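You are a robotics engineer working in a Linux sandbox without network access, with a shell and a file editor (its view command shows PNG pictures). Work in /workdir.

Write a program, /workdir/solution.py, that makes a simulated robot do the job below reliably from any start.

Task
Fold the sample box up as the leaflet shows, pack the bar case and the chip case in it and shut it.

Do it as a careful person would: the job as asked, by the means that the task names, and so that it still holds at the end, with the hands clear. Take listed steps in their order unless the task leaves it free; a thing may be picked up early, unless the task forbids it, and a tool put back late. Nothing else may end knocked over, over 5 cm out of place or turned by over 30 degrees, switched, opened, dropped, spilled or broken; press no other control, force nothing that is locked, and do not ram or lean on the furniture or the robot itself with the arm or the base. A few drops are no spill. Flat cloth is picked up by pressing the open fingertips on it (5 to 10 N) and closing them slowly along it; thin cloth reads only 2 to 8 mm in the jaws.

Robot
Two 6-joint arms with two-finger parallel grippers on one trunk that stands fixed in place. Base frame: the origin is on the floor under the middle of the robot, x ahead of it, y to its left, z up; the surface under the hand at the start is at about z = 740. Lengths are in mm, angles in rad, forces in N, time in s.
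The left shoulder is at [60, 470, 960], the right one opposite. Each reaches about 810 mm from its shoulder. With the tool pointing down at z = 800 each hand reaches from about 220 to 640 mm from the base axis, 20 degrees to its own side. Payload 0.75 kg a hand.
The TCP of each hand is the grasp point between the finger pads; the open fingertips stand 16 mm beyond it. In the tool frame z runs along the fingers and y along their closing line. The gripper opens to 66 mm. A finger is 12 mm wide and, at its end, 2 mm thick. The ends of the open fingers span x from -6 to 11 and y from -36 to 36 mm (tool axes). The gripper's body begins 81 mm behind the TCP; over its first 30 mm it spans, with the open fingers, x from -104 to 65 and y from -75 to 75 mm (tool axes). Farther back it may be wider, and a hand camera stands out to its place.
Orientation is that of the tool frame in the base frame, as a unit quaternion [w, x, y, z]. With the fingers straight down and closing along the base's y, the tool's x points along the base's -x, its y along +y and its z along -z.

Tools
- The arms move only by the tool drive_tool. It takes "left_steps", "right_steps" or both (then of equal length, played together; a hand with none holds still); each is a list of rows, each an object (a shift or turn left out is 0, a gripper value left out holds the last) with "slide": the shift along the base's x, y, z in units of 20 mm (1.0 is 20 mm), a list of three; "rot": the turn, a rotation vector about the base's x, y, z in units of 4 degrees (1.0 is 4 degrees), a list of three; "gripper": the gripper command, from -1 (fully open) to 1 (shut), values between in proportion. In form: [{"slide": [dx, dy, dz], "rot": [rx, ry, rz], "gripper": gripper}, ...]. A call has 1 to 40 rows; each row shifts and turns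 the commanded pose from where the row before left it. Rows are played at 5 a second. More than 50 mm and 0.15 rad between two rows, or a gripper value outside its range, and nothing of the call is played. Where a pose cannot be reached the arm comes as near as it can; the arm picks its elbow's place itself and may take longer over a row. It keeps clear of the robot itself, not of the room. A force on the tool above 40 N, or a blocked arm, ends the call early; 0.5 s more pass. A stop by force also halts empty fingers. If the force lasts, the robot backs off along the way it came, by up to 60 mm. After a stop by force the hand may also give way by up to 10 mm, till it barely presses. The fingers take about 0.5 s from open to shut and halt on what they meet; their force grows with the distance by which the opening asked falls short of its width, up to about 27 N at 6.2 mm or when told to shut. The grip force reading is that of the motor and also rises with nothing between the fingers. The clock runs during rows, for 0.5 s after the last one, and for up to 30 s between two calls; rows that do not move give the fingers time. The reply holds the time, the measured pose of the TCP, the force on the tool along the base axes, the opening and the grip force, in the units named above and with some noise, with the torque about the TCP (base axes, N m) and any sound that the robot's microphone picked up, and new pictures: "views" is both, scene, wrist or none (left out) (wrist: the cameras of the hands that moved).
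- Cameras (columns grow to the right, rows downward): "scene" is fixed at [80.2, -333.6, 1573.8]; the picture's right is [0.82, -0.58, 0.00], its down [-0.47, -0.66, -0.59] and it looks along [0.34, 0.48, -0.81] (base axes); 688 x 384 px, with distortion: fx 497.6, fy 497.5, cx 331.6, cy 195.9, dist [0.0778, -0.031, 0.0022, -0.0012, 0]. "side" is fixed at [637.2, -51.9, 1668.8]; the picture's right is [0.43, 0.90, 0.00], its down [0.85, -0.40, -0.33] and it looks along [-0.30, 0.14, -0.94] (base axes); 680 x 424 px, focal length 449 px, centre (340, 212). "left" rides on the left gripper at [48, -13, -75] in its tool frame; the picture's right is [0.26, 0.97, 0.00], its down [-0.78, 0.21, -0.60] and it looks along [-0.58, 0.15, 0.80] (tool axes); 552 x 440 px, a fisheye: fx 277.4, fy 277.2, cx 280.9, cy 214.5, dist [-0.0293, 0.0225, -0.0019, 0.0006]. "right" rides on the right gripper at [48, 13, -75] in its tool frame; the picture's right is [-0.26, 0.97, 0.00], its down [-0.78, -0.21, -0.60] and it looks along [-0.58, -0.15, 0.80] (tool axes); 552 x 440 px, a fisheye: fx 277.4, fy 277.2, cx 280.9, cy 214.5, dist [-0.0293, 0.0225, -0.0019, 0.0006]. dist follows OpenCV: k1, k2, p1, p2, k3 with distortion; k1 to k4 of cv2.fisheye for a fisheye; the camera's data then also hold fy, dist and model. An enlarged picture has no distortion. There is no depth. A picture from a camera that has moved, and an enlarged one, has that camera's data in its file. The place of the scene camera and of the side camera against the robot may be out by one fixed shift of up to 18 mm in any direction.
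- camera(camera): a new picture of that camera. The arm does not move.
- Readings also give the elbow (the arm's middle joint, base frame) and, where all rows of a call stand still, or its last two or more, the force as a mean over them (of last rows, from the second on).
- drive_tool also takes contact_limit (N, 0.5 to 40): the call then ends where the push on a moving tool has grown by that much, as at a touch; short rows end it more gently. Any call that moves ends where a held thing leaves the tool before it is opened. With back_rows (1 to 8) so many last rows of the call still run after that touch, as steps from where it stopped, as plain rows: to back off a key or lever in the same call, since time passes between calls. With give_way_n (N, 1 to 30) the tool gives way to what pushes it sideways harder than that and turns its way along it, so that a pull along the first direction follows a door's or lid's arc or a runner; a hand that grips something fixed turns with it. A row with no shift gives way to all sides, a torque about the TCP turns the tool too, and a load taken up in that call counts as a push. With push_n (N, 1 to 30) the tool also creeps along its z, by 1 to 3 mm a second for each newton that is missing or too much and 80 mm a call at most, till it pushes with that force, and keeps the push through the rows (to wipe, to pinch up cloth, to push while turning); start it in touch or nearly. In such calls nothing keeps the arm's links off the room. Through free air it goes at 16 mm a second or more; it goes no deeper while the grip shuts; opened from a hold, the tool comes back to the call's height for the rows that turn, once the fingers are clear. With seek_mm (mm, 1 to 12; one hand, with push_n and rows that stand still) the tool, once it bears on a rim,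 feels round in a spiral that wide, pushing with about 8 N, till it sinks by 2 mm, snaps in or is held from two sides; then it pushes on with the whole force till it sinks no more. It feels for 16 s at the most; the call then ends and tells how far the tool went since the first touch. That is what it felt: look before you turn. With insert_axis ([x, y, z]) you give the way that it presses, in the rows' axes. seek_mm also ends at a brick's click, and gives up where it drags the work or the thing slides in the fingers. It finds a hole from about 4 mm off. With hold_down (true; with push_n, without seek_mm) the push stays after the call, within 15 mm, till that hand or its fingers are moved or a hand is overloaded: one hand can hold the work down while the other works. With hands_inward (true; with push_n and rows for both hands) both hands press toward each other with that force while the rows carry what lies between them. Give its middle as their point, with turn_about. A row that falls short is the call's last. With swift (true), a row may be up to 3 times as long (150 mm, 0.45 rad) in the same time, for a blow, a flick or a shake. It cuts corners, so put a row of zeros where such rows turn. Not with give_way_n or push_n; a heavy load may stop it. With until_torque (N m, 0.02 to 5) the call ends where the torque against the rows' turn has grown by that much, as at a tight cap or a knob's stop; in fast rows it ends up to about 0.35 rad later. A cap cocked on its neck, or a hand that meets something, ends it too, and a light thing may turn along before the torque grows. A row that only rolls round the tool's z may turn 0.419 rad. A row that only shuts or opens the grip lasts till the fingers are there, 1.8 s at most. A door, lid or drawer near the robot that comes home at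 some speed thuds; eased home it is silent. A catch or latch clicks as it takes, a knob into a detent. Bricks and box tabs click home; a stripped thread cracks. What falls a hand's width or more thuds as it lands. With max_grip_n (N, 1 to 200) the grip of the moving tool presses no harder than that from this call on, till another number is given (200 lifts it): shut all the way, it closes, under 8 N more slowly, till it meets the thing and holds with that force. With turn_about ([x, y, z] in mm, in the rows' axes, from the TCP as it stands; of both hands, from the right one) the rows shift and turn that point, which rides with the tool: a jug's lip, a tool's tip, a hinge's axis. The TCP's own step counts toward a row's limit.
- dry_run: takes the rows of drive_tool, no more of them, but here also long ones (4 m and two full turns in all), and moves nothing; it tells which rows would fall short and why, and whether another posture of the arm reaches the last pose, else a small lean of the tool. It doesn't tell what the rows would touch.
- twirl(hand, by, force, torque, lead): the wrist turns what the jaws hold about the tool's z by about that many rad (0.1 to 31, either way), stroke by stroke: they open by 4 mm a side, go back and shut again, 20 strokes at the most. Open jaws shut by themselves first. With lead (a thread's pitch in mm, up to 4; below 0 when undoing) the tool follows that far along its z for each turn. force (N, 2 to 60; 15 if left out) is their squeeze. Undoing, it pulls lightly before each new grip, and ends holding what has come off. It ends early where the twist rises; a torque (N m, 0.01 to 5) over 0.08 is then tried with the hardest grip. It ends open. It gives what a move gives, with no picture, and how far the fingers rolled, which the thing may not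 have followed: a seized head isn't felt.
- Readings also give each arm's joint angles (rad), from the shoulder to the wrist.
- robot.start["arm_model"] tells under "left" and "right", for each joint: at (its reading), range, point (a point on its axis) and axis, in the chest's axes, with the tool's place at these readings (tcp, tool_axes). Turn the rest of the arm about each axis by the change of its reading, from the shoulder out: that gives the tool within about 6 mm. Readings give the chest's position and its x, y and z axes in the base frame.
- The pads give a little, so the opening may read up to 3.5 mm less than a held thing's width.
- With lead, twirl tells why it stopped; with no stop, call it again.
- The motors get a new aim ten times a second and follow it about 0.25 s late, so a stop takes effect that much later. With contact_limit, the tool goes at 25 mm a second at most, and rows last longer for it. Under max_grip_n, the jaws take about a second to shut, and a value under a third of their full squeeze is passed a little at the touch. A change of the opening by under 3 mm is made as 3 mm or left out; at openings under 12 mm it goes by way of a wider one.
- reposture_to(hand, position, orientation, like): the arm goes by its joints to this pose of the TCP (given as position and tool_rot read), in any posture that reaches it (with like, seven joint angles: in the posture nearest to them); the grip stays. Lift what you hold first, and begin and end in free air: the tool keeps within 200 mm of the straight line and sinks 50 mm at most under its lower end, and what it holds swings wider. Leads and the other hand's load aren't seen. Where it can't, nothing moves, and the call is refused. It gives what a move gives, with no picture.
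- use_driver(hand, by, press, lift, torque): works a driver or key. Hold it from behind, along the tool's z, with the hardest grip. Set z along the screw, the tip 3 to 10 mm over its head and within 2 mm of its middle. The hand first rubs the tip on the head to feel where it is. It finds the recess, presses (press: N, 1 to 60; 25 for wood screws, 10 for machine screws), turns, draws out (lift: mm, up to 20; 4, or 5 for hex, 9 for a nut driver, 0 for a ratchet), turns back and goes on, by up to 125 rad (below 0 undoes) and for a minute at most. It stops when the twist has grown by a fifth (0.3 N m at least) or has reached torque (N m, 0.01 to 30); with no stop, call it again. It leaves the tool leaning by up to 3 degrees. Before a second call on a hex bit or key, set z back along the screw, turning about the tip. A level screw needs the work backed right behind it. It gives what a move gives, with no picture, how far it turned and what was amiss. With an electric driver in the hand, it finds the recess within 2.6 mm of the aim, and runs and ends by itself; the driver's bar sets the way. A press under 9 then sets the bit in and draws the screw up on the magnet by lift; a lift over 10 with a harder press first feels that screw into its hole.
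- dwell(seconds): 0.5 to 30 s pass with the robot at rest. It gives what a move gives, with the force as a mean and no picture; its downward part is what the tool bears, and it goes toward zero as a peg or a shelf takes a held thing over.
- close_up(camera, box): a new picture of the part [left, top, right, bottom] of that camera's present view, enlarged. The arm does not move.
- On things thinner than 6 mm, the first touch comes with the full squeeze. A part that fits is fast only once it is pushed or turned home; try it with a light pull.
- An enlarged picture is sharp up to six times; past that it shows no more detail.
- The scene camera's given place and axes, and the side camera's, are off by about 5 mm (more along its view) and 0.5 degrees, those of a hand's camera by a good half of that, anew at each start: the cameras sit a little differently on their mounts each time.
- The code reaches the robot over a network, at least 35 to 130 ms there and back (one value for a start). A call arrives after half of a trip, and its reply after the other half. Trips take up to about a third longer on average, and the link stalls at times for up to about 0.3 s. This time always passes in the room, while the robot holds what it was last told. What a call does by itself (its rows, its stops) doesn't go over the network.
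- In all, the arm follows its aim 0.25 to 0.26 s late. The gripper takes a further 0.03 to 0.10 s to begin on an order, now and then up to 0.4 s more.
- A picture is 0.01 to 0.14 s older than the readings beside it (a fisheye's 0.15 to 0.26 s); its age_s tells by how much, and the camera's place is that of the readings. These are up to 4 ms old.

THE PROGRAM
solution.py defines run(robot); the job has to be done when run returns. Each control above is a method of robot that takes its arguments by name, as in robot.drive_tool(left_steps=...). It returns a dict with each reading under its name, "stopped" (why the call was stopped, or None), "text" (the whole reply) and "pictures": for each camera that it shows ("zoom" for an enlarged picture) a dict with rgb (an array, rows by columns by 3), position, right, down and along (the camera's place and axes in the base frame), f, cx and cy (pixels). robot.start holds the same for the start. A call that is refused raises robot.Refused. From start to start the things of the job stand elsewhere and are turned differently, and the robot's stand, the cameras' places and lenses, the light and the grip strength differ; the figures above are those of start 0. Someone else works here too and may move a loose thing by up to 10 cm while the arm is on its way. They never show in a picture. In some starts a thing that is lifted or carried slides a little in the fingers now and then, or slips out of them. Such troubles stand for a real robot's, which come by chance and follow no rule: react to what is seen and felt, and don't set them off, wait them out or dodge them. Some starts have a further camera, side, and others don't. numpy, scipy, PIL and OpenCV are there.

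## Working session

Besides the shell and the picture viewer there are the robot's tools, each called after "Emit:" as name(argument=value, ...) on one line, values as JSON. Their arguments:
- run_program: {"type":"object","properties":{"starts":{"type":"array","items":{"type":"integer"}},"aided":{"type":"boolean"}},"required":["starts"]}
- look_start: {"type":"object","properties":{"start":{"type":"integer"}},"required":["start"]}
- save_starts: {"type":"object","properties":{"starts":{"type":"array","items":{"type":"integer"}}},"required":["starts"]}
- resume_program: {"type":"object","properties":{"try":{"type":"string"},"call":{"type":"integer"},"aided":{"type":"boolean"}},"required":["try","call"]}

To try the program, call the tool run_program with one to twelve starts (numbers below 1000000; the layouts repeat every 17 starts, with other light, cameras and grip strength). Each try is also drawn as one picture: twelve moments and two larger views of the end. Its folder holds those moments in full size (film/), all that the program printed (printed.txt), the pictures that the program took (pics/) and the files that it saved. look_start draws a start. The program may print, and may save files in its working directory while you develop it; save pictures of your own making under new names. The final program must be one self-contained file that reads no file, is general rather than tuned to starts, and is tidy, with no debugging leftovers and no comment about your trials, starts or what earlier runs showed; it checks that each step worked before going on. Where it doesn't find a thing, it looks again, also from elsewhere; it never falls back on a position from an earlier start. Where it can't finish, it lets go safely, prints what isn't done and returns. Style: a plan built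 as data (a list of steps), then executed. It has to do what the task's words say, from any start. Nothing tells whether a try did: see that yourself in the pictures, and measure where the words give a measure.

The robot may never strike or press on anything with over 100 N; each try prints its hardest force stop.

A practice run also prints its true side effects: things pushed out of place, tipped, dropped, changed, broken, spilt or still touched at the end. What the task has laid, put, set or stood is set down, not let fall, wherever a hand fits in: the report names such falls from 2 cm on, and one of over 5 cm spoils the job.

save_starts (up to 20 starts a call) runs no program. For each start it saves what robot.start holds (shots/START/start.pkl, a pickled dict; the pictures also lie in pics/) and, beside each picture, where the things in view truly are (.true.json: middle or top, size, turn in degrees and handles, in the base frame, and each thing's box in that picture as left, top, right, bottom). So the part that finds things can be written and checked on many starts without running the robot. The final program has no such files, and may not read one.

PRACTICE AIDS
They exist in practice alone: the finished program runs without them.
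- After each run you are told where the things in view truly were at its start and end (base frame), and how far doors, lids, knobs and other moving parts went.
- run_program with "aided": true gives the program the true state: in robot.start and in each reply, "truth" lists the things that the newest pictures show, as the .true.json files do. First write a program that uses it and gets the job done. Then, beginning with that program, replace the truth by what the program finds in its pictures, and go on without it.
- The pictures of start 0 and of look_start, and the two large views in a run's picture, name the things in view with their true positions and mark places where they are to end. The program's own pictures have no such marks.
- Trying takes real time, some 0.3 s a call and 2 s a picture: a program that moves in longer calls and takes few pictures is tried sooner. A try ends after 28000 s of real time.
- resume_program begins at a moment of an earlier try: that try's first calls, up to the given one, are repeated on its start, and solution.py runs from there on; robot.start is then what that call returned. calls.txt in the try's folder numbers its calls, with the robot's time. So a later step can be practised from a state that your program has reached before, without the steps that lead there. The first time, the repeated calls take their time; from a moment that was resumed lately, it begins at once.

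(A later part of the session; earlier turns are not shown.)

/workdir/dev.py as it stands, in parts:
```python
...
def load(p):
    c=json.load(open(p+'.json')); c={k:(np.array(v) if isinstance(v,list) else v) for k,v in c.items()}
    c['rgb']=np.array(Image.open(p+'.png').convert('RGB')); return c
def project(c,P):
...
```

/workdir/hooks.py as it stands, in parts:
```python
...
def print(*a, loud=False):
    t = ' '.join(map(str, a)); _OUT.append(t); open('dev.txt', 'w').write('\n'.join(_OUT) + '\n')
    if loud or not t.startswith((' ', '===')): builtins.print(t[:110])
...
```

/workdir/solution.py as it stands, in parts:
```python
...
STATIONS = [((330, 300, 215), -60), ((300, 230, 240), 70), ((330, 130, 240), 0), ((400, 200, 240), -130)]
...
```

View /workdir/a.png

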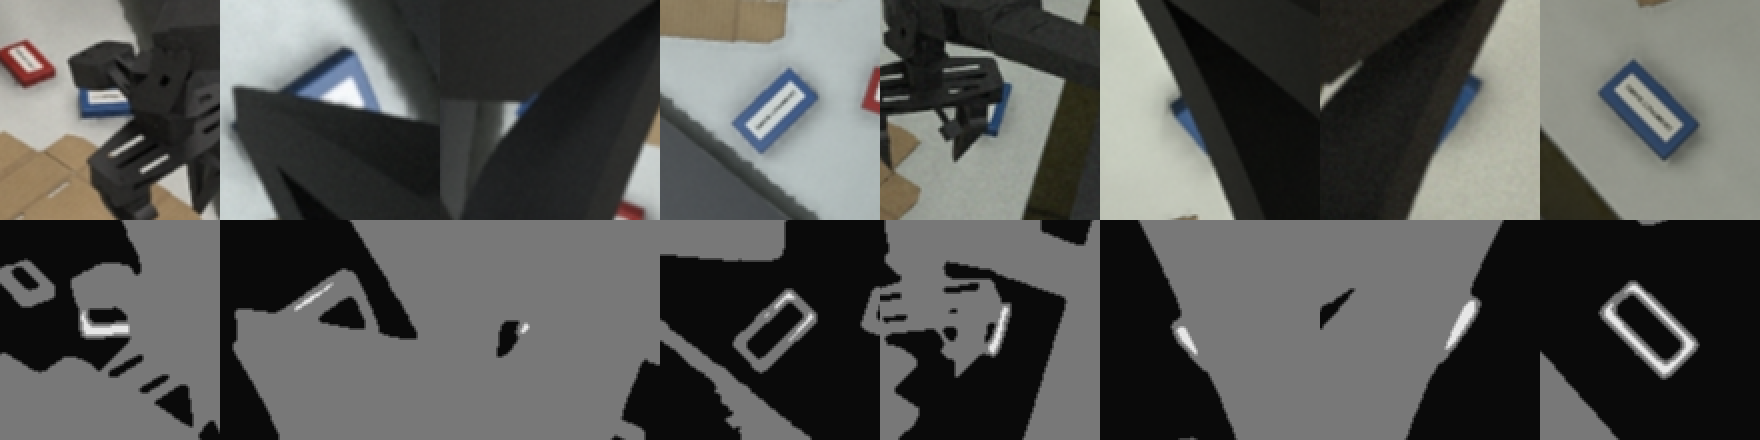

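```bash
cd /workdir
cat > t.py <<'E'
from dev import *
import glob
ims=[]
for n,cam in ((9,'side'),(9,'left'),(8,'side'),(8,'left')):
    c=load(glob.glob(f'shots/{n}/pics/*{cam}.png')[0][:-4]); im=c['rgb'].copy()
    for x in (500,550,600):
        for z,col in ((740,(0,255,0)),):
            P=project(c,[(x,y,z) for y in range(-200,501,20)])
            for k,p in enumerate(P): cv2.circle(im,tuple(np.int32(p)),2 if k%5==0 else 1,(255,0,0) if k==10 else col,-1)
    ims.append(cv2.copyMakeBorder(im,0,520-im.shape[0],0,720-im.shape[1],0) if im.shape[0]<520 and im.shape[1]<720 else cv2.resize(im,(720,520)))
Image.fromarray(np.vstack([np.hstack(ims[:2]),np.hstack(ims[2:])])).save('a.png')
E
python3 t.py
```

```text
(no output)
```

View /workdir/a.png

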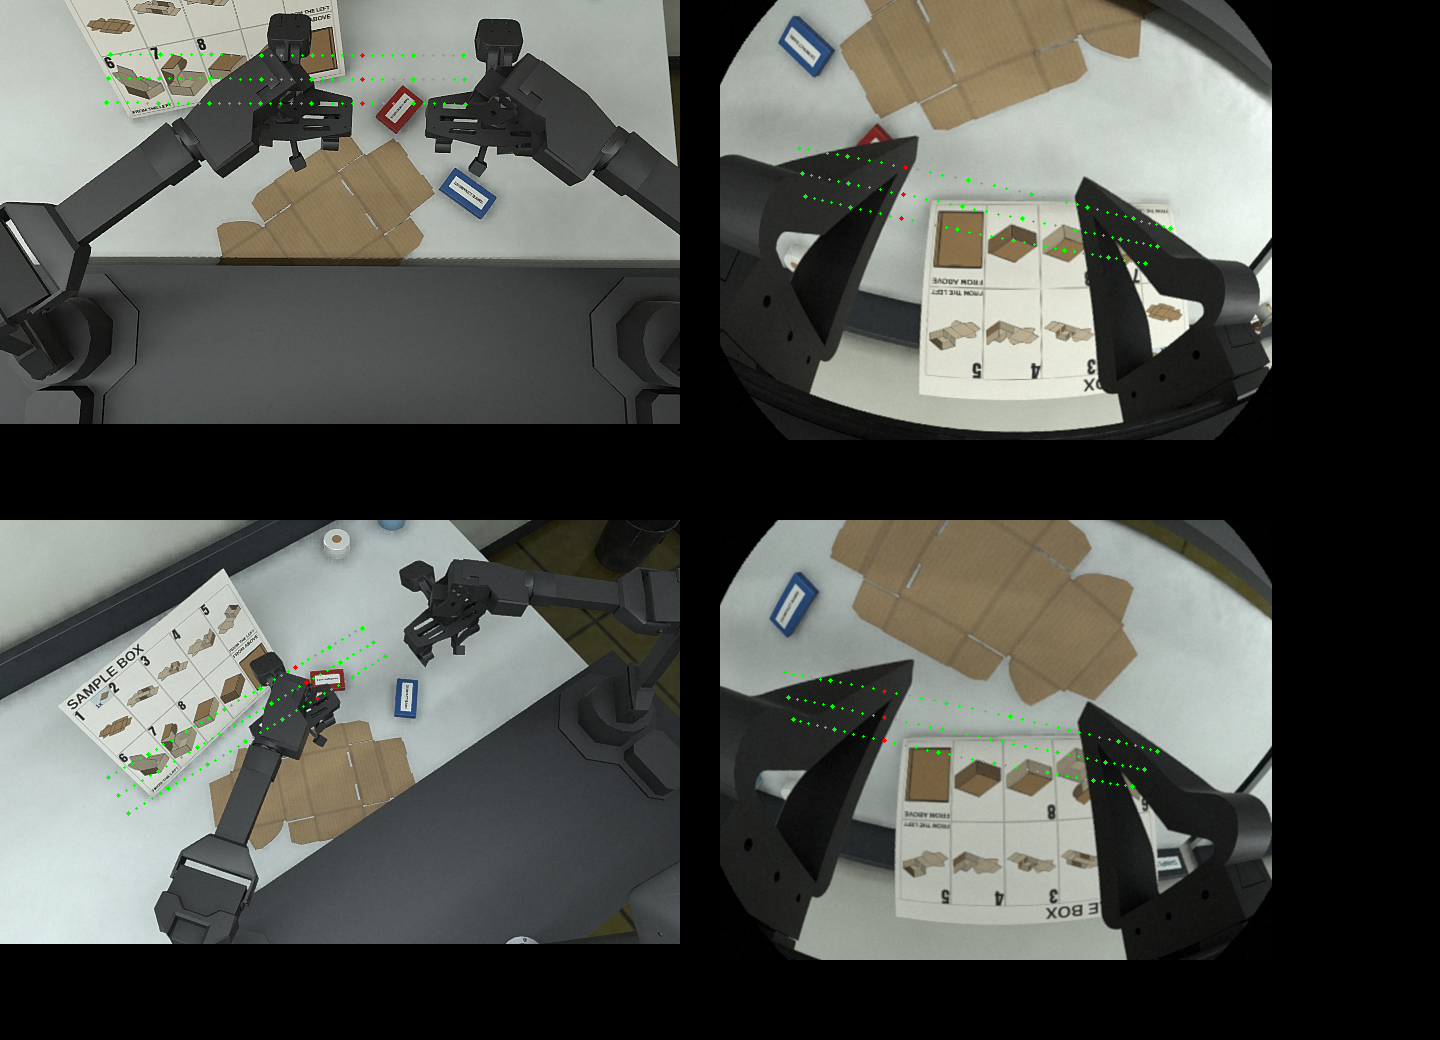

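```bash
cd /workdir; cat > t.py <<'E'
from dev import *
import glob
from scipy.optimize import least_squares as ls
np.set_printoptions(precision=0,suppress=True)
C=lambda n,cam:load(glob.glob(f'shots/{n}/pics/*{cam}.png')[0][:-4])
def tri(*obs,z=None):
    f=lambda p:np.r_[np.concatenate([project(c,p)-q for c,q in obs]),0 if z is None else 10*(p[2]-z)]
    return ls(f,(600,100,800)).x
print(8,tri((C(8,'left'),(176,396)),(C(8,'side'),(224,50))),tri((C(8,'left'),(183,220)),z=740),tri((C(8,'side'),(153,277)),z=740))
print(9,tri((C(9,'left'),(210,200)),z=740),tri((C(9,'side'),(345,76)),z=740),tri((C(9,'left'),(450,203)),z=740),tri((C(9,'side'),(130,119)),z=740))
E
python3 t.py; sed -n '/=== 10/,$p' runs/056_start17/dev.txt | cut -c1-150 | head -60
```

```text
8 [756.  67. 988.] [589.  35. 740.] [503. 438. 740.]
9 [550.  46. 740.] [557.  35. 740.] [447. 459. 740.] [467. 453. 740.]
=== 10 fold in the near front ear | call 512 t 977
  [516]l sam 201/0 mv[-0.6  3.2  0.4] d[0.2 3.  0.3]
    [521]l press:5 e[-0.3 -0.5  0.7] F[-2  2 -4] w2.0/21.3
    [522]l press:7 e[-2.6  1.3 -1.9] F[10 -7 15] w2.0/20.2
  [524]r sam 72/0 mv[-3.4 -4.2 -0.5] d[-0.2 -1.2 -0.2]
    [529]r lift_edge:10 e[-1.8 -1.4 -1.2] F[ 1  0 12] w66.0/0.1
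    [530]r lift_edge:11 e[-1.8 -1.6 -1.3] F[-3 -7 11] w59.7/3.7
    [531]r lift_edge:12 e[ 1.9  0.6 -0.9] F[-4 -8 12] w59.1/2.9
    [532]r lift_edge:13 e[ 3.   2.9 -3.1] F[ 7  8 -4] w65.7/0.1
    [533]r lift_edge:14 e[ 3.1  4.6 -0.2] F[ 8  9 -2] w66.0/0.0
  [534]r sam 55/0 mv[0.7 0.7 1. ] d[ 0.5 -1.6 -0.2] iw=7/7
    [535]r raise_front_wall:10 e[2.6 3.7 0.2] F[ 8  6 -4] w60.1/0.0
    [536]r raise_front_wall:11 e[0.4 0.8 0.2] F[2 0 3] w52.1/0.0
    [537]r raise_front_wall:12 e[ 2.3 -3.5  1.6] F[-7 -9  2] w52.5/0.9
    [539]r raise_front_wall:14 e[-0.5 -1.9  0.9] F[ 6  4 -4] w60.1/0.1
  [540]r sam 110/0 mv[ 0.5  2.6 -0.1] d[ 1.   1.1 -0.4] fw=50/50
=== 11 raise the front wall | call 541 t 1024
   STOP[545] stopped in row 17 (right hand): the held thing left the tool; the commanded pose is now the measured
  [555]r sam 96/21 mv[-4.3 -2.6 -0. ] d[ 0.7  0.5 -0.4] fw=51/52 wt=80/54 iw=100/56
roll in the inner wall: the front wall stands at 51 degrees
    [561]l withdraw:5 e[ 3.  -4.6 11. ] F[ 8 -5  0] w66.0/0.2
  [564]l sam 182/0 mv[-0.8  0.5  0.1] d[-0.1  1.  -0.3] fw=52/52 wt=74/54 iw=100/56
  [565]r sam 98/2 mv[-1.  -1.4 -0.1] d[-1.1 -0.4 -0.3] fw=52/52 wt=74/54 iw=100/56
  [566]l sam 182/0 mv[0.6 1.  0. ] d[-0.6  0.6 -0.3]
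  [567]r sam 96/3 mv[-0.4  0.7 -0. ] d[-0.9  1.2 -0.4]
  [569]l sam 163/13 mv[-0.4  2.4  0.5] d[-1.3  3.6  0.2] fw=49/52
    [572]l press:5 e[0.9 0.3 0.7] F[-3  3  3] w2.0/21.2
    [573]l press:7 e[-0.6  0.7  0.2] F[ 8 -9 13] w2.0/21.3
    [576]r roll_in_inner_wall:16 e[-0.5  5.3 21.1] F[-11 -15  20] w61.7/0.1
   STOP[577] stopped in row 6 (right hand): the force on the tool passed its limit at 40 N (the readings are from
roll in the inner wall: stopped in row 6 (right hand): the force on the tool passed its limit at 40 N (the readings are from after the stop)
  [586]l sam 186/0 mv[ 0.   0.3 -0.2] d[-0.3 -0.1 -0. ] fw=49/52 wt=68/54 iw=100/50
  [587]r sam 98/2 mv[-2.9 -4.4 -0.1] d[-3.2 -4.4 -0.2] fw=54/52 wt=68/54 iw=100/50
  [588]l sam 187/0 mv[1.8 3.7 0. ] d[-1.4 -0.8 -0.2]
  [589]r sam 95/2 mv[-1.6 -1.7 -0.2] d[-3.  -2.5 -0.3]
  [591]l sam 164/14 mv[1.1 5.4 0.7] d[-1.9  2.9  0.4]
    [595]l press:5 e[-0.1 -0.  -0. ] F[-1  0  2] w2.0/21.0
    [596]l press:7 e[-0.6  0.2 -0.5] F[ 5 -6 12] w2.0/21.0
    [599]r roll_in_inner_wall:16 e[ 0.2  5.7 20.5] F[ -9 -12  18] w61.1/0.1
   STOP[600] stopped in row 7 (right hand): the force on the tool passed its limit at 40 N (the readings are from
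roll in the inner wall: stopped in row 7 (right hand): the force on the tool passed its limit at 40 N (the readings are from after the stop)
Not done: roll in the inner wall
```

```bash
cd /workdir; sed -n '/=== 4/,$p' runs/056_start32/dev.txt | grep -vE '^    \[.*(fold_ear|press|lift_edge:1[034])' | grep -E '===|=|BAD|^[a-z]|STOP|put|pick|bar|chi' | cut -c1-130 | head -130
```

```text
=== 4 learn the errors of both hands | call 441 t 815
   STOP[451] stopped in row 3 (left hand): the force on the tool passed its limit at 40 N (the readings are from 
fold up the near side: stopped in row 3 (left hand): the force on the tool passed its limit at 40 N (the readings are from after t
  [457]l sam 175/0 mv[ 0.2 -2.5  0. ] d[-0.2 -0.6 -0.5] ns=1
  [458]r sam 220/0 mv[0.7 1.4 0.1] d[ 0.5  0.8 -0.4] ns=1
  [482]r sam 167/0 mv[-0.2 -1.3  0. ] d[ 3.3 -0.  -0.7] ns=14/14
  [489]r sam 191/0 mv[2.2 0.1 1. ] d[ 3.5  0.1 -0.7] ns=87/89 nbe=-4/-15 nfe=-14/-14
=== 5 fold up the near side | call 490 t 893
  [493]l sam 93/0 mv[12.2  1.9  0.4] d[ 1.2  2.  -0.3] nbe=-4/-15 nfe=-14/-14
  [496]l sam 83/0 mv[13.1 -0.7 -0.2] d[ 1.1  1.3 -0.5] nbe=-4/-15 nfe=-14/-14
  [499]l sam 84/0 mv[12.3 -0.4 -0.1] d[ 1.3  1.9 -0.6] nbe=-4/-15 nfe=-15/-14
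  [501]r sam 102/0 mv[ 1.2 -0.4 -0.1] d[ 2.5  1.5 -0.7] nbe=-4/-15 nfe=-15/-14
  [511]r sam 101/0 mv[-1.3 -1.6 -1. ] d[3.2 0.9 0.3] fs=3/3 nbe=-4/-15 nfe=-15/-14
fold up the far side: the far side stands at 3 degrees
  [520]l sam 166/0 mv[-1.7 -1.2  0. ] d[ 1.5 -0.4  0.3] fs=3 nbe=-4/-15 nfe=-15/-14
  [521]r sam 215/0 mv[-0.2  0.7 -0.2] d[1.3 0.3 0.1] fs=3 nbe=-4/-15 nfe=-15/-14
  [522]l sam 166/0 mv[-0.4 -0.9  0.1] d[ 0.9 -0.6  0.3] nbe=-4/-15 nfe=-15/-14
  [523]r sam 214/0 mv[ 0.1  0.9 -0.1] d[1.  0.3 0.2] nbe=-4/-15 nfe=-15/-14
  [525]l sam 125/0 mv[0.2 0.7 0.4] d[1.2 1.  0.5] nbe=-4/-15 nfe=-14/-14
  [531]l sam 82/0 mv[-1.3  0.6  0.7] d[1.7 1.6 0.2] ns=90/88 nbe=-4/-15 nfe=-14/-14
  [533]r sam 104/0 mv[ 1.3 -1.1 -0.3] d[ 2.9  1.4 -0.1] nbe=-4/-15 nfe=-14/-14
  [542]r sam 105/0 mv[-0.1 -1.5 -0.3] d[ 2.8 -0.1 -0.4] fs=16/16 nbe=-4/-15 nfe=-14/-14
  [549]r sam 118/3 mv[-5.8 -3.5 -2.6] d[ 2.  -1.6  0. ] fs=87/87 fbe=-5/-9 ffe=-9/-9 nbe=-3/-15 nfe=-18/-14
=== 6 fold up the far side | call 550 t 987
  [552]r sam 148/0 mv[-0.6  0.1 -0. ] d[ 1.4 -1.4 -1. ] fbe=-10/-9 ffe=-9/-9 nbe=-15/-15 nfe=-18/-14
  [563]r sam 217/0 mv[1.  0.3 0.2] d[ 2.4 -1.1 -0.8] fbe=-10/-9 ffe=-9/-9 nbe=91/91 nfe=-15/-14
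=== 7 fold in the near back ear | call 564 t 1022
  [566]r sam 181/2 mv[1.4 2.2 0.2] d[ 3.8  1.1 -0.6] fbe=-9/-9 ffe=-9/-9 nfe=-15/-14
  [577]r sam 171/0 mv[-0.5 -2.8  0.4] d[ 1.3 -1.7 -0.2] fbe=96/91 ffe=-10/-9 nfe=-15/-14
=== 8 fold in the far back ear | call 578 t 1054
  [584]l sam 153/0 mv[-0.1  1.2  0.1] d[ 1.2 -0.5 -0.1] ffe=-9/-9 nfe=-15/-14
  [585]r sam 201/6 mv[-0.1  0.9 -0.1] d[ 1.1  0.4 -0.2] ffe=-10/-9 nfe=-15/-14
  [587]r sam 120/0 mv[ 2.9  0.8 -0.4] d[ 4.   1.2 -0.7] ffe=-10/-9 nfe=-15/-14
  [592]l sam 205/0 mv[ 0.2 -0.8  0.4] d[ 4.1  0.4 -0.3] ffe=-9/-9 nfe=-14
  [600]l sam 117/0 mv[-1.   1.4 -0.2] d[ 3.1  2.8 -0.4] ffe=93/92 nfe=-14
=== 9 fold in the far front ear | call 601 t 1105
  [603]l sam 97/0 mv[-0.6 -0.8  0.2] d[ 2.5  2.  -0.2] nfe=-14/-14
  [614]l sam 121/0 mv[-0.  -0.2 -0.1] d[ 2.5  1.8 -0.4] nfe=91/91
=== 10 fold in the near front ear | call 615 t 1137
  [634]l sam 43/0 mv[ 0.1 -1.  -0.9] d[ 2.2  3.  -0.2] iw=7/7
  [640]l sam 107/0 mv[-0.4 -2.3  0.2] d[1.9 1.7 0. ] fw=49/49
=== 11 raise the front wall | call 641 t 1180
  [654]l sam 127/0 mv[-4.1  1.6 -0.1] d[ 1.8  2.3 -0.1] fw=88/90 wt=80/76
=== 12 roll in the inner wall | call 655 t 1208
=== 13 seat the tabs | call 671 t 1234
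  [693]r sam 64/0 mv[-0.2 -0.4  0.1] d[ 3.2 -1.6 -0.2] f=15/15
  [704]r sam 193/0 mv[-1.1  2.1 -0. ] d[ 2.1 -0.4 -0.2] bw=43/45 lid=8
  [705]r sam 193/0 mv[ 0.1  0.4 -0. ] d[ 2.2 -0.  -0.2] bw=43/45
=== 14 raise the back wall | call 706 t 1301
  [722]r sam 185/0 mv[-0.8 -0.1 -0.3] d[ 2.5 -0.1 -0.6] bw=36/37
  [723]r sam 185/0 mv[-0.1 -0.4 -0. ] d[ 2.4 -0.5 -0.6] fw=83
fold in the far wing: the far wing stands at 83 degrees
  [730]l sam 117/0 mv[1.6 0.6 0.6] d[ 1.   0.1 -0. ] bw=37/38 fw=84/83
  [731]r sam 114/0 mv[0.4 1.3 0.2] d[1.4 1.4 0.1] bw=36/38 fw=82/83
  [735]l sam 84/0 mv[ 1.  -0.8  0.3] d[2.7 0.4 0.5] lid=10/6
  [746]r sam 181/0 mv[-0.9 -0.1 -0.9] d[ 2.8  0.3 -0.4] bw=36/38
  [747]r sam 179/0 mv[-0.8 -0.3  0.1] d[ 2.  -0.  -0.3] fw=95
=== 15 fold in the far wing | call 748 t 1408
  [764]r sam 190/0 mv[ 0.5 -0.2  0.3] d[ 2.5 -0.2  0. ] bw=32/34 nw=92/76
  [765]r sam 190/0 mv[ 0.  -0.2 -0.1] d[ 2.5 -0.4 -0.1] nw=93/76
=== 16 fold in the near wing | call 766 t 1458
  [775]r sam 177/0 mv[-1.2 -0.8 -0.4] d[ 1.8 -0.1  0.1] wt=85/87 bw=32/34
  [785]r sam 218/0 mv[1.1 1.1 0.4] d[ 1.9  0.  -0.5] wt=85/91 iw=95/88 bw=40/43
  [786]r sam 217/0 mv[ 0.6 -0.5 -0. ] d[ 2.5 -0.5 -0.5] f=54/53
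=== 17 fold in the flap | call 787 t 1496
    [794]r pick:13 e[-0.6  1.4 -3.9] F[-8  4  2] w65.9/0.0
  [795]r chi 68/0 mv[2.2 0.3 0.2] d[ 3.2  1.6 -0.6]
    [796]r pick:19 e[-2.2  0.3 -0. ] F[3 0 4] w65.9/0.1
    [797]r pick:20 e[ 1.6 -0.9 -0.3] F[-7  5  2] w65.9/0.0
    [798]r pick:20 e[-0.2  0.1 -1.3] F[ 9 -4 -4] w65.9/0.1
    [799]r pick:20 e[-0.3 -0.1 -0.5] F[ 7 -2 -4] w65.9/0.0
  [800]r chi 58/0 mv[-2.9 -1.3 -0.4] d[ 0.3  0.2 -1. ]
    [801]r pick:22 e[-1.   1.4  1.9] F[ 3 -2  2] w65.9/0.0
    [802]r pick:23 e[0.6 0.1 1.5] F[-5  4  2] w51.1/21.8
    [803]r put:3 e[ 3.  -1.3  0.8] F[ 0  0 -7] w51.1/22.2
    [804]r put:5 e[ 3.1 -0.4  3.1] F[-7 19 -6] w51.1/21.7
    [805]r put:5 e[-2.5  1.4 -0.1] F[ 0 -3  4] w51.1/21.6
    [806]r put:6 e[ 1.2 -1.3 -0.5] F[-6 12  0] w51.1/21.9
    [807]r put:6 e[ 0.3 -1.2 -0.4] F[  5 -10  -2] w51.1/22.3
    [808]r put:6 e[-1.   2.7 -5.1] F[  9 -18  -2] w51.1/21.7
    [809]r put:7 e[0.4 1.4 3. ] F[ 2 -3  2] w51.1/21.7
    [810]r put:11 e[-0.6  0.8  2.7] F[-4  9  2] w60.8/0.1
    [811]r put:12 e[ 0.2 -2.1 -1.1] F[ 0  2 -5] w60.8/0.0
  [812]r chi 65/0 mv[-1.1 -3.9 -0. ] d[ 1.4 -0.   0.1]
=== 18 pack the chip case | call 813 t 1538
    [818]r pick:13 e[-4.1  1.  -0.8] F[ 1 -1  5] w65.9/0.0
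  [819]r bar 51/0 mv[ 0.9 -0.1 -0.1] d[ 2.   1.8 -0.9]
    [820]r pick:19 e[-1.5  1.8 -0.3] F[ 3 -1  4] w65.9/0.2
    [821]r pick:20 e[ 0.3 -0.1 -0.6] F[-5  4  1] w65.9/0.1
  [822]r bar 50/0 mv[-0.2 -1.1  0.1] d[ 1.9  0.8 -0.8]
    [823]r pick:22 e[-0.3 -0.7  0.9] F[ 2 -1  4] w65.9/0.0
    [824]r pick:23 e[-0.7  0.2 -0.2] F[ 2 -1  8] w49.1/21.9
    [825]r put:3 e[ 3.7 -3.8  3.2] F[ 0 -1 -7] w49.1/21.7
    [826]r put:5 e[ 4.6 -1.9 -0.1] F[-7 18 -6] w49.1/22.1
    [827]r put:5 e[-2.5  1.2 -0.1] F[ 2 -5  3] w49.1/21.9
    [828]r put:6 e[ 0.5 -0.5 -0. ] F[-8 15 -2] w49.1/22.0
    [829]r put:7 e[-0.8  0.3  0.3] F[ 2 -3  3] w49.1/21.9
    [830]r put:11 e[-0.6 -0.1  0.4] F[-7 15  2] w59.3/0.1
    [831]r put:12 e[ 0.1 -2.9 -3.3] F[ 0  2 -6] w59.3/0.1
  [832]r bar 9/1 mv[ 0.4 36.1 -0.1] d[ 2.2 39.  -0.3]
pack the bar case: the bar case does not lie in the box
  [839]r sam 94/0 mv[-0.2  1.2  0.3] d[0.6 2.3 0.1] f=49/53
  [845] locate bar case 0.55 [ 847.2 -446.   128. ]
  [847]r bar 0/28 mv[-0. -0. -0.] d[ 482.2 -453.   -46. ] BAD
pack the bar case: the bar case is not as it was
  [861] locate bar case 0.56 [423.2  -2.  112. ]
  [863]r bar 0/0 mv[0. 0. 0.] d[  75.2 -170.   -82. ]
  [865]r bar 0/57 mv[0. 0. 0.] d[  80.2 -194.   -83. ] BAD
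pack the bar case: the bar case is not as it was
Not done: pack the bar case
```

```bash
cd /workdir; ls; wc -l src/*.py; cat src/1_geometry.py src/2_models.py
```

```text
__pycache__
a.png
b.png
build.py
c.png
cal.py
cal2.py
data.py
dev.py
ed.py
ev.py
fake.py
hooks.py
job.py
job_053.py
kin.py
lib.py
lib_053.py
mont.py
pics
runs
rv.py
shots
solution.py
src
start0
stiff.py
t.py
top.py
tv.py
vis.py
  168 src/1_geometry.py
  111 src/2_models.py
  235 src/3_sight.py
  178 src/4_moving.py
   90 src/5_tracking.py
  642 src/6_job.py
 1424 total
"""Fold the sample box as its leaflet shows, pack both cases in it and shut it.

Lengths are in mm and forces in N; angles are in degrees, but for the arms' joints.
The box frame has u across the box (away from the robot), v from the front wall to the lid
and z up from the table. The "back" hand is the one on the lid's side, the other is the "front" hand.
"""
import re
from collections import namedtuple

import cv2
import numpy as np
from scipy.linalg import block_diag
from scipy.spatial.transform import Rotation

TABLE = 740.0
HANDS = ('left', 'right')


class Trouble(Exception):
    """A step did not go as it should."""


# ---------------------------------------------------------------- geometry

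def vec(*parts):
    return np.array(parts, float)


def sin(angle):
    return np.sin(np.radians(angle))


def cos(angle):
    return np.cos(np.radians(angle))


def norm(v):
    return np.linalg.norm(v, axis=-1)


def unit(v):
    return v / np.maximum(norm(v), 1e-9)[..., None]


def rotation(rotvec):
    return Rotation.from_rotvec(rotvec).as_matrix()


def rotvec(matrix):
    return Rotation.from_matrix(matrix).as_rotvec()


def about(axis, angle):
    """The turn by an angle about a unit axis."""
    x, y, z = axis
    cross = np.array([[0, -z, y], [z, 0, -x], [-y, x, 0]], float)
    return np.eye(3) + sin(angle) * cross + (1 - cos(angle)) * cross @ cross


def rot_x(angle):
    return about((1, 0, 0), angle)


def rot_y(angle):
    return about((0, 1, 0), angle)


def rot_z(angle):
    return about((0, 0, 1), angle)


def tool_axes(along, closing):
    """Tool axes with the fingers along one direction and closing along another."""
    z = unit(along)
    y = unit(closing - z * (closing @ z))
    return np.column_stack([np.cross(y, z), y, z])


DOWN = tool_axes(vec(0, 0, -1), vec(0, 1, 0))


class Frame:
    """A level place: its pose is x, y and yaw; mirror is -1 where its second axis is turned over."""

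    def __init__(self, pose=(0, 0, 0), mirror=1):
        self.pose, self.mirror, self.level = vec(*pose), mirror, TABLE

    def in_room(self, pose=None):
        """The frame's origin and axes."""
        x, y, yaw = self.pose if pose is None else pose
        return vec(x, y, self.level), rot_z(yaw) * vec(1, self.mirror, 1)

    def at(self, point, axes, opening=None, finger=None):
        """The pose that brings the grip to a point, or else the fingertip that lies in the direction finger."""
        tips = vec(*point) - 3 * axes[:, 0]
        if finger is not None:
            tips -= opening / 2 * axes[:, 1] * np.sign(axes[:, 1] @ finger)
        return Pose(self, tips, axes, opening)


class Pose(namedtuple('Pose', 'frame tips axes opening')):
    """The middle between the fingertips and the tool's axes in a frame; an opening of None keeps the jaws."""

    def shifted(self, *shift):
        return self._replace(tips=self.tips + shift)

    def opened(self, opening):
        return self._replace(opening=opening)

    def in_room(self):
        origin, axes = self.frame.in_room()
        return origin + axes @ self.tips, axes @ self.axes * vec(1, self.frame.mirror, 1)


class Arm:
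    """Kinematics from the six moving joints to the middle between the fingertips."""
    JOINTS = [0, 1, 3, 4, 5, 6]

    def __init__(self, model, chest):
        self.zero = np.array(model['at'])[self.JOINTS]
        self.limits = np.array(model['range'])[self.JOINTS]
        self.points = np.array(model['point'])[self.JOINTS] + chest
        self.axes = unit(np.array(model['axis'])[self.JOINTS])
        self.tool = Rotation.from_matrix(np.array(model['tool_axes']).T).as_matrix()
        self.tips = np.array(model['tcp']) + chest + 16 * self.tool[:, 2]

    def forward(self, joints):
        """The tips' place, the tool's axes and the Jacobian (shift above, turn below)."""
        turn, shift, points, axes = np.eye(3), np.zeros(3), [], []
        for point, axis, angle in zip(self.points, self.axes, np.degrees(joints - self.zero)):
            points.append(turn @ point + shift)
            axes.append(turn @ axis)
            turn = turn @ about(axis, angle)
            shift = points[-1] - turn @ point
        tips, axes = turn @ self.tips + shift, np.array(axes)
        return tips, turn @ self.tool, np.vstack([np.cross(axes, tips - points).T, axes.T])

    def inverse(self, tips, axes, joints):
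        """The joints near the given ones that reach a pose."""
        joints = np.array(joints, float)
        for _ in range(40):
            place, turn, jacobian = self.forward(joints)
            error = np.r_[tips - place, 200 * rotvec(axes @ turn.T)]
            if np.abs(error).max() < 0.01:
                break
            jacobian[3:] *= 200
            step = np.linalg.solve(jacobian.T @ jacobian + 4 * np.eye(6), jacobian.T @ error)
            joints += step * min(1, 0.3 / np.abs(step).max())
        return joints

    def solve(self, tips, axes):
        """The joints that reach a pose in the working posture, elbow up."""
        joints = vec(0.8, 0.6, 1.5, 0, 1, 0)
        _, turn, jacobian = self.forward(joints)
        roll = np.arctan2(axes[:, 0] @ turn[:, 1], axes[:, 0] @ turn[:, 0])
        joints[5] = roll * np.sign(jacobian[3:, 5] @ turn[:, 2])
        joints = self.inverse(tips, axes, joints)
        joints[5] = (joints[5] + np.pi) % (2 * np.pi) - np.pi
        return joints

    def ease(self, tips, axes):
        """Above zero where a pose is clear of full stretch, a straight wrist and the joints' stops."""
        joints = self.solve(tips, axes)
        stretch = norm(tips - 216 * axes[:, 2] - self.points[1])
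        room = min((joints - self.limits[:, 0]).min(), (self.limits[:, 1] - joints).min())
        return min((590 - stretch) / 100, joints[4] - 0.3, 2 * room)


# ---------------------------------------------------------------- the things

Panel = namedtuple('Panel', 'parent hinge outward outline')
CARD = 3.0

# tint weighs a colour so that the paint comes out above grey, by at least a share of its brightness
Paint = namedtuple('Paint', 'tint share hue spread')
BROWN = Paint(np.float32([1, 0, -1]), 0.24, 31, 12)
BLUE = Paint(np.float32([-1, 0, 1]), 0.6, 215, 30)
RED = Paint(np.float32([1, -1, 0]), 0.6, 0, 18)


def blank():
    """The flat blank's panels; those at +u are 'far', those at -u 'near'."""
    def both(*half):
        return [*half, *[(-u, v) for u, v in half[::-1]]]

    panels = {
        'base': Panel(None, None, None, both((71.5, -56.5), (71.5, 56.5))),
        'front wall': Panel('base', (0, -56.5), (0, -1), both((72, -114.3), (72, -56.5))),
        'wall top': Panel('front wall', (0, -114.3), (0, -1), both((68.5, -121.2), (68.5, -114.3))),
        'inner wall': Panel('wall top', (0, -121.2), (0, -1), both((66, -177.5), (68.5, -121.2))),
        'back wall': Panel('base', (0, 56.5), (0, 1), both((71.5, 56.5), (71.5, 114.6))),
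        'lid': Panel('back wall', (0, 114.6), (0, 1), both((67.5, 114.6), (67.5, 217.4))),
        'flap': Panel('lid', (0, 217.4), (0, 1), both((62, 217.4), (50.5, 267.5)))}
    side = [(71.5, -53.3), (129.5, -53.3), (129.5, 53.3), (71.5, 53.3)]
    ear = [(74.5, 53.3), (128, 53.3), (128, 93), (118, 113), (74.5, 113)]
    wing = [(66.7, 121), (76, 123), (87, 130), (98, 144), (108, 160), (117, 176), (117, 191), (66.7, 211)]
    tab = [(21, -177.5), (23, -180.3), (55, -180.3), (57, -177.5)]
    for name, s in (('far', 1), ('near', -1)):
        panels[f'{name} side'] = Panel('base', (s * 71.5, 0), (s, 0), side * vec(s, 1))
        panels[f'{name} wing'] = Panel('lid', (s * 66.7, 0), (s, 0), wing * vec(s, 1))
        panels[f'{name} tab'] = Panel('inner wall', (0, -177.5), (0, -1), tab * vec(s, 1))
        for end, e in (('back', 1), ('front', -1)):
            panels[f'{name} {end} ear'] = Panel(f'{name} side', (0, e * 53.3), (0, e), ear * vec(s, e))
    return panels


class Thing(Frame):
    """Convex slabs on hinges that lie on the table, and what is known of their pose.

    doubts tell by how much each crease may differ from its angle.
    """

    def __init__(self, name, panels, thickness, paint):
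        super().__init__(vec(400, 0, 0))
        self.name, self.panels, self.thickness, self.paint = name, panels, thickness, paint
        self.angles = dict.fromkeys(panels, 0.0)
        self.doubts = dict.fromkeys(panels, 0.0)
        self.planes = np.tile(vec(0, 0, 1, 1e6), (len(panels), 10, 1))
        self.corners, samples = [], []
        for i, panel in enumerate(panels.values()):
            outline = np.c_[panel.outline, np.zeros(len(panel.outline))]
            faces = [vec(0, 0, s * thickness / 2) for s in (1, -1)]
            self.corners.append(np.vstack([outline + face for face in faces]))
            planes = [np.r_[unit(face), thickness / 2] for face in faces]
            for a, b in zip(outline, np.roll(outline, -1, 0)):
                normal = np.cross(unit(b - a), (0, 0, 1))
                normal *= np.sign(normal @ (a - outline.mean(0)))
                planes.append(np.r_[normal, normal @ a])
                edges = [(a + face, b + face) for face in faces] + [(a + faces[0], a + faces[1])]
                for start, end in edges:
                    count = int((norm(end - start) - 3) / 4)
                    for along in (np.arange(count) + 1) / (count + 1):
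                        samples.append(np.r_[i, start + along * (end - start), unit(end - start)])
            self.planes[i, :len(planes)] = planes
        samples = np.array(samples)
        self.owner, self.points, self.tangents = samples[:, 0].astype(int), samples[:, 1:4], samples[:, 4:]

    def placed(self, pose=None, angles=None):
        """For each panel the turn and the shift from the flat drawing to the robot's frame."""
        angles = {**self.angles, **(angles or {})}
        origin, axes = self.in_room(pose)
        found = {}
        for name, panel in self.panels.items():
            if panel.parent is None:
                found[name] = axes, origin + vec(0, 0, self.thickness / 2)
                continue
            turn, shift = found[panel.parent]
            fold, hinge = about((panel.outward[1], -panel.outward[0], 0), angles[name]), vec(*panel.hinge, 0)
            found[name] = turn @ fold, shift + turn @ (hinge - fold @ hinge)
        return np.array([f[0] for f in found.values()]), np.array([f[1] for f in found.values()])

    def edges(self, placed):
        """Points along all edges, and the edges' directions there."""
        turns, shifts = placed[0][self.owner], placed[1][self.owner]
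        return np.einsum('nij,nj->ni', turns, self.points) + shifts, np.einsum('nij,nj->ni', turns, self.tangents)

    def extent(self):
        """How far the thing reaches beyond its origin along the robot's axes."""
        return self.edges(self.placed())[0].max(0) - self.in_room()[0]

    def depth(self, placed, eye, rays):
        """How far along each ray the thing is hit; infinite where it is missed."""
        normals = np.einsum('nij,nmj->nmi', placed[0], self.planes[..., :3])
        gaps = self.planes[..., 3] - np.einsum('nmi,ni->nm', normals, eye - placed[1])
        rates = (normals.reshape(-1, 3) @ rays.T).reshape(*gaps.shape, -1) + 1e-12
        hits = gaps[..., None] / rates
        enter, leave = np.where(rates < 0, hits, 0).max(1), np.where(rates > 0, hits, np.inf).min(1)
        return np.where(enter < leave, enter, np.inf).min(0)


def sample_box():
    return Thing('sample box', blank(), CARD, BROWN)


def case(name, length, width, paint):
    outline = [(-1, -1), (1, -1), (1, 1), (-1, 1)] * vec(length, width) / 2
    return Thing(name, {name: Panel(None, None, None, outline)}, 16.0, paint)
```

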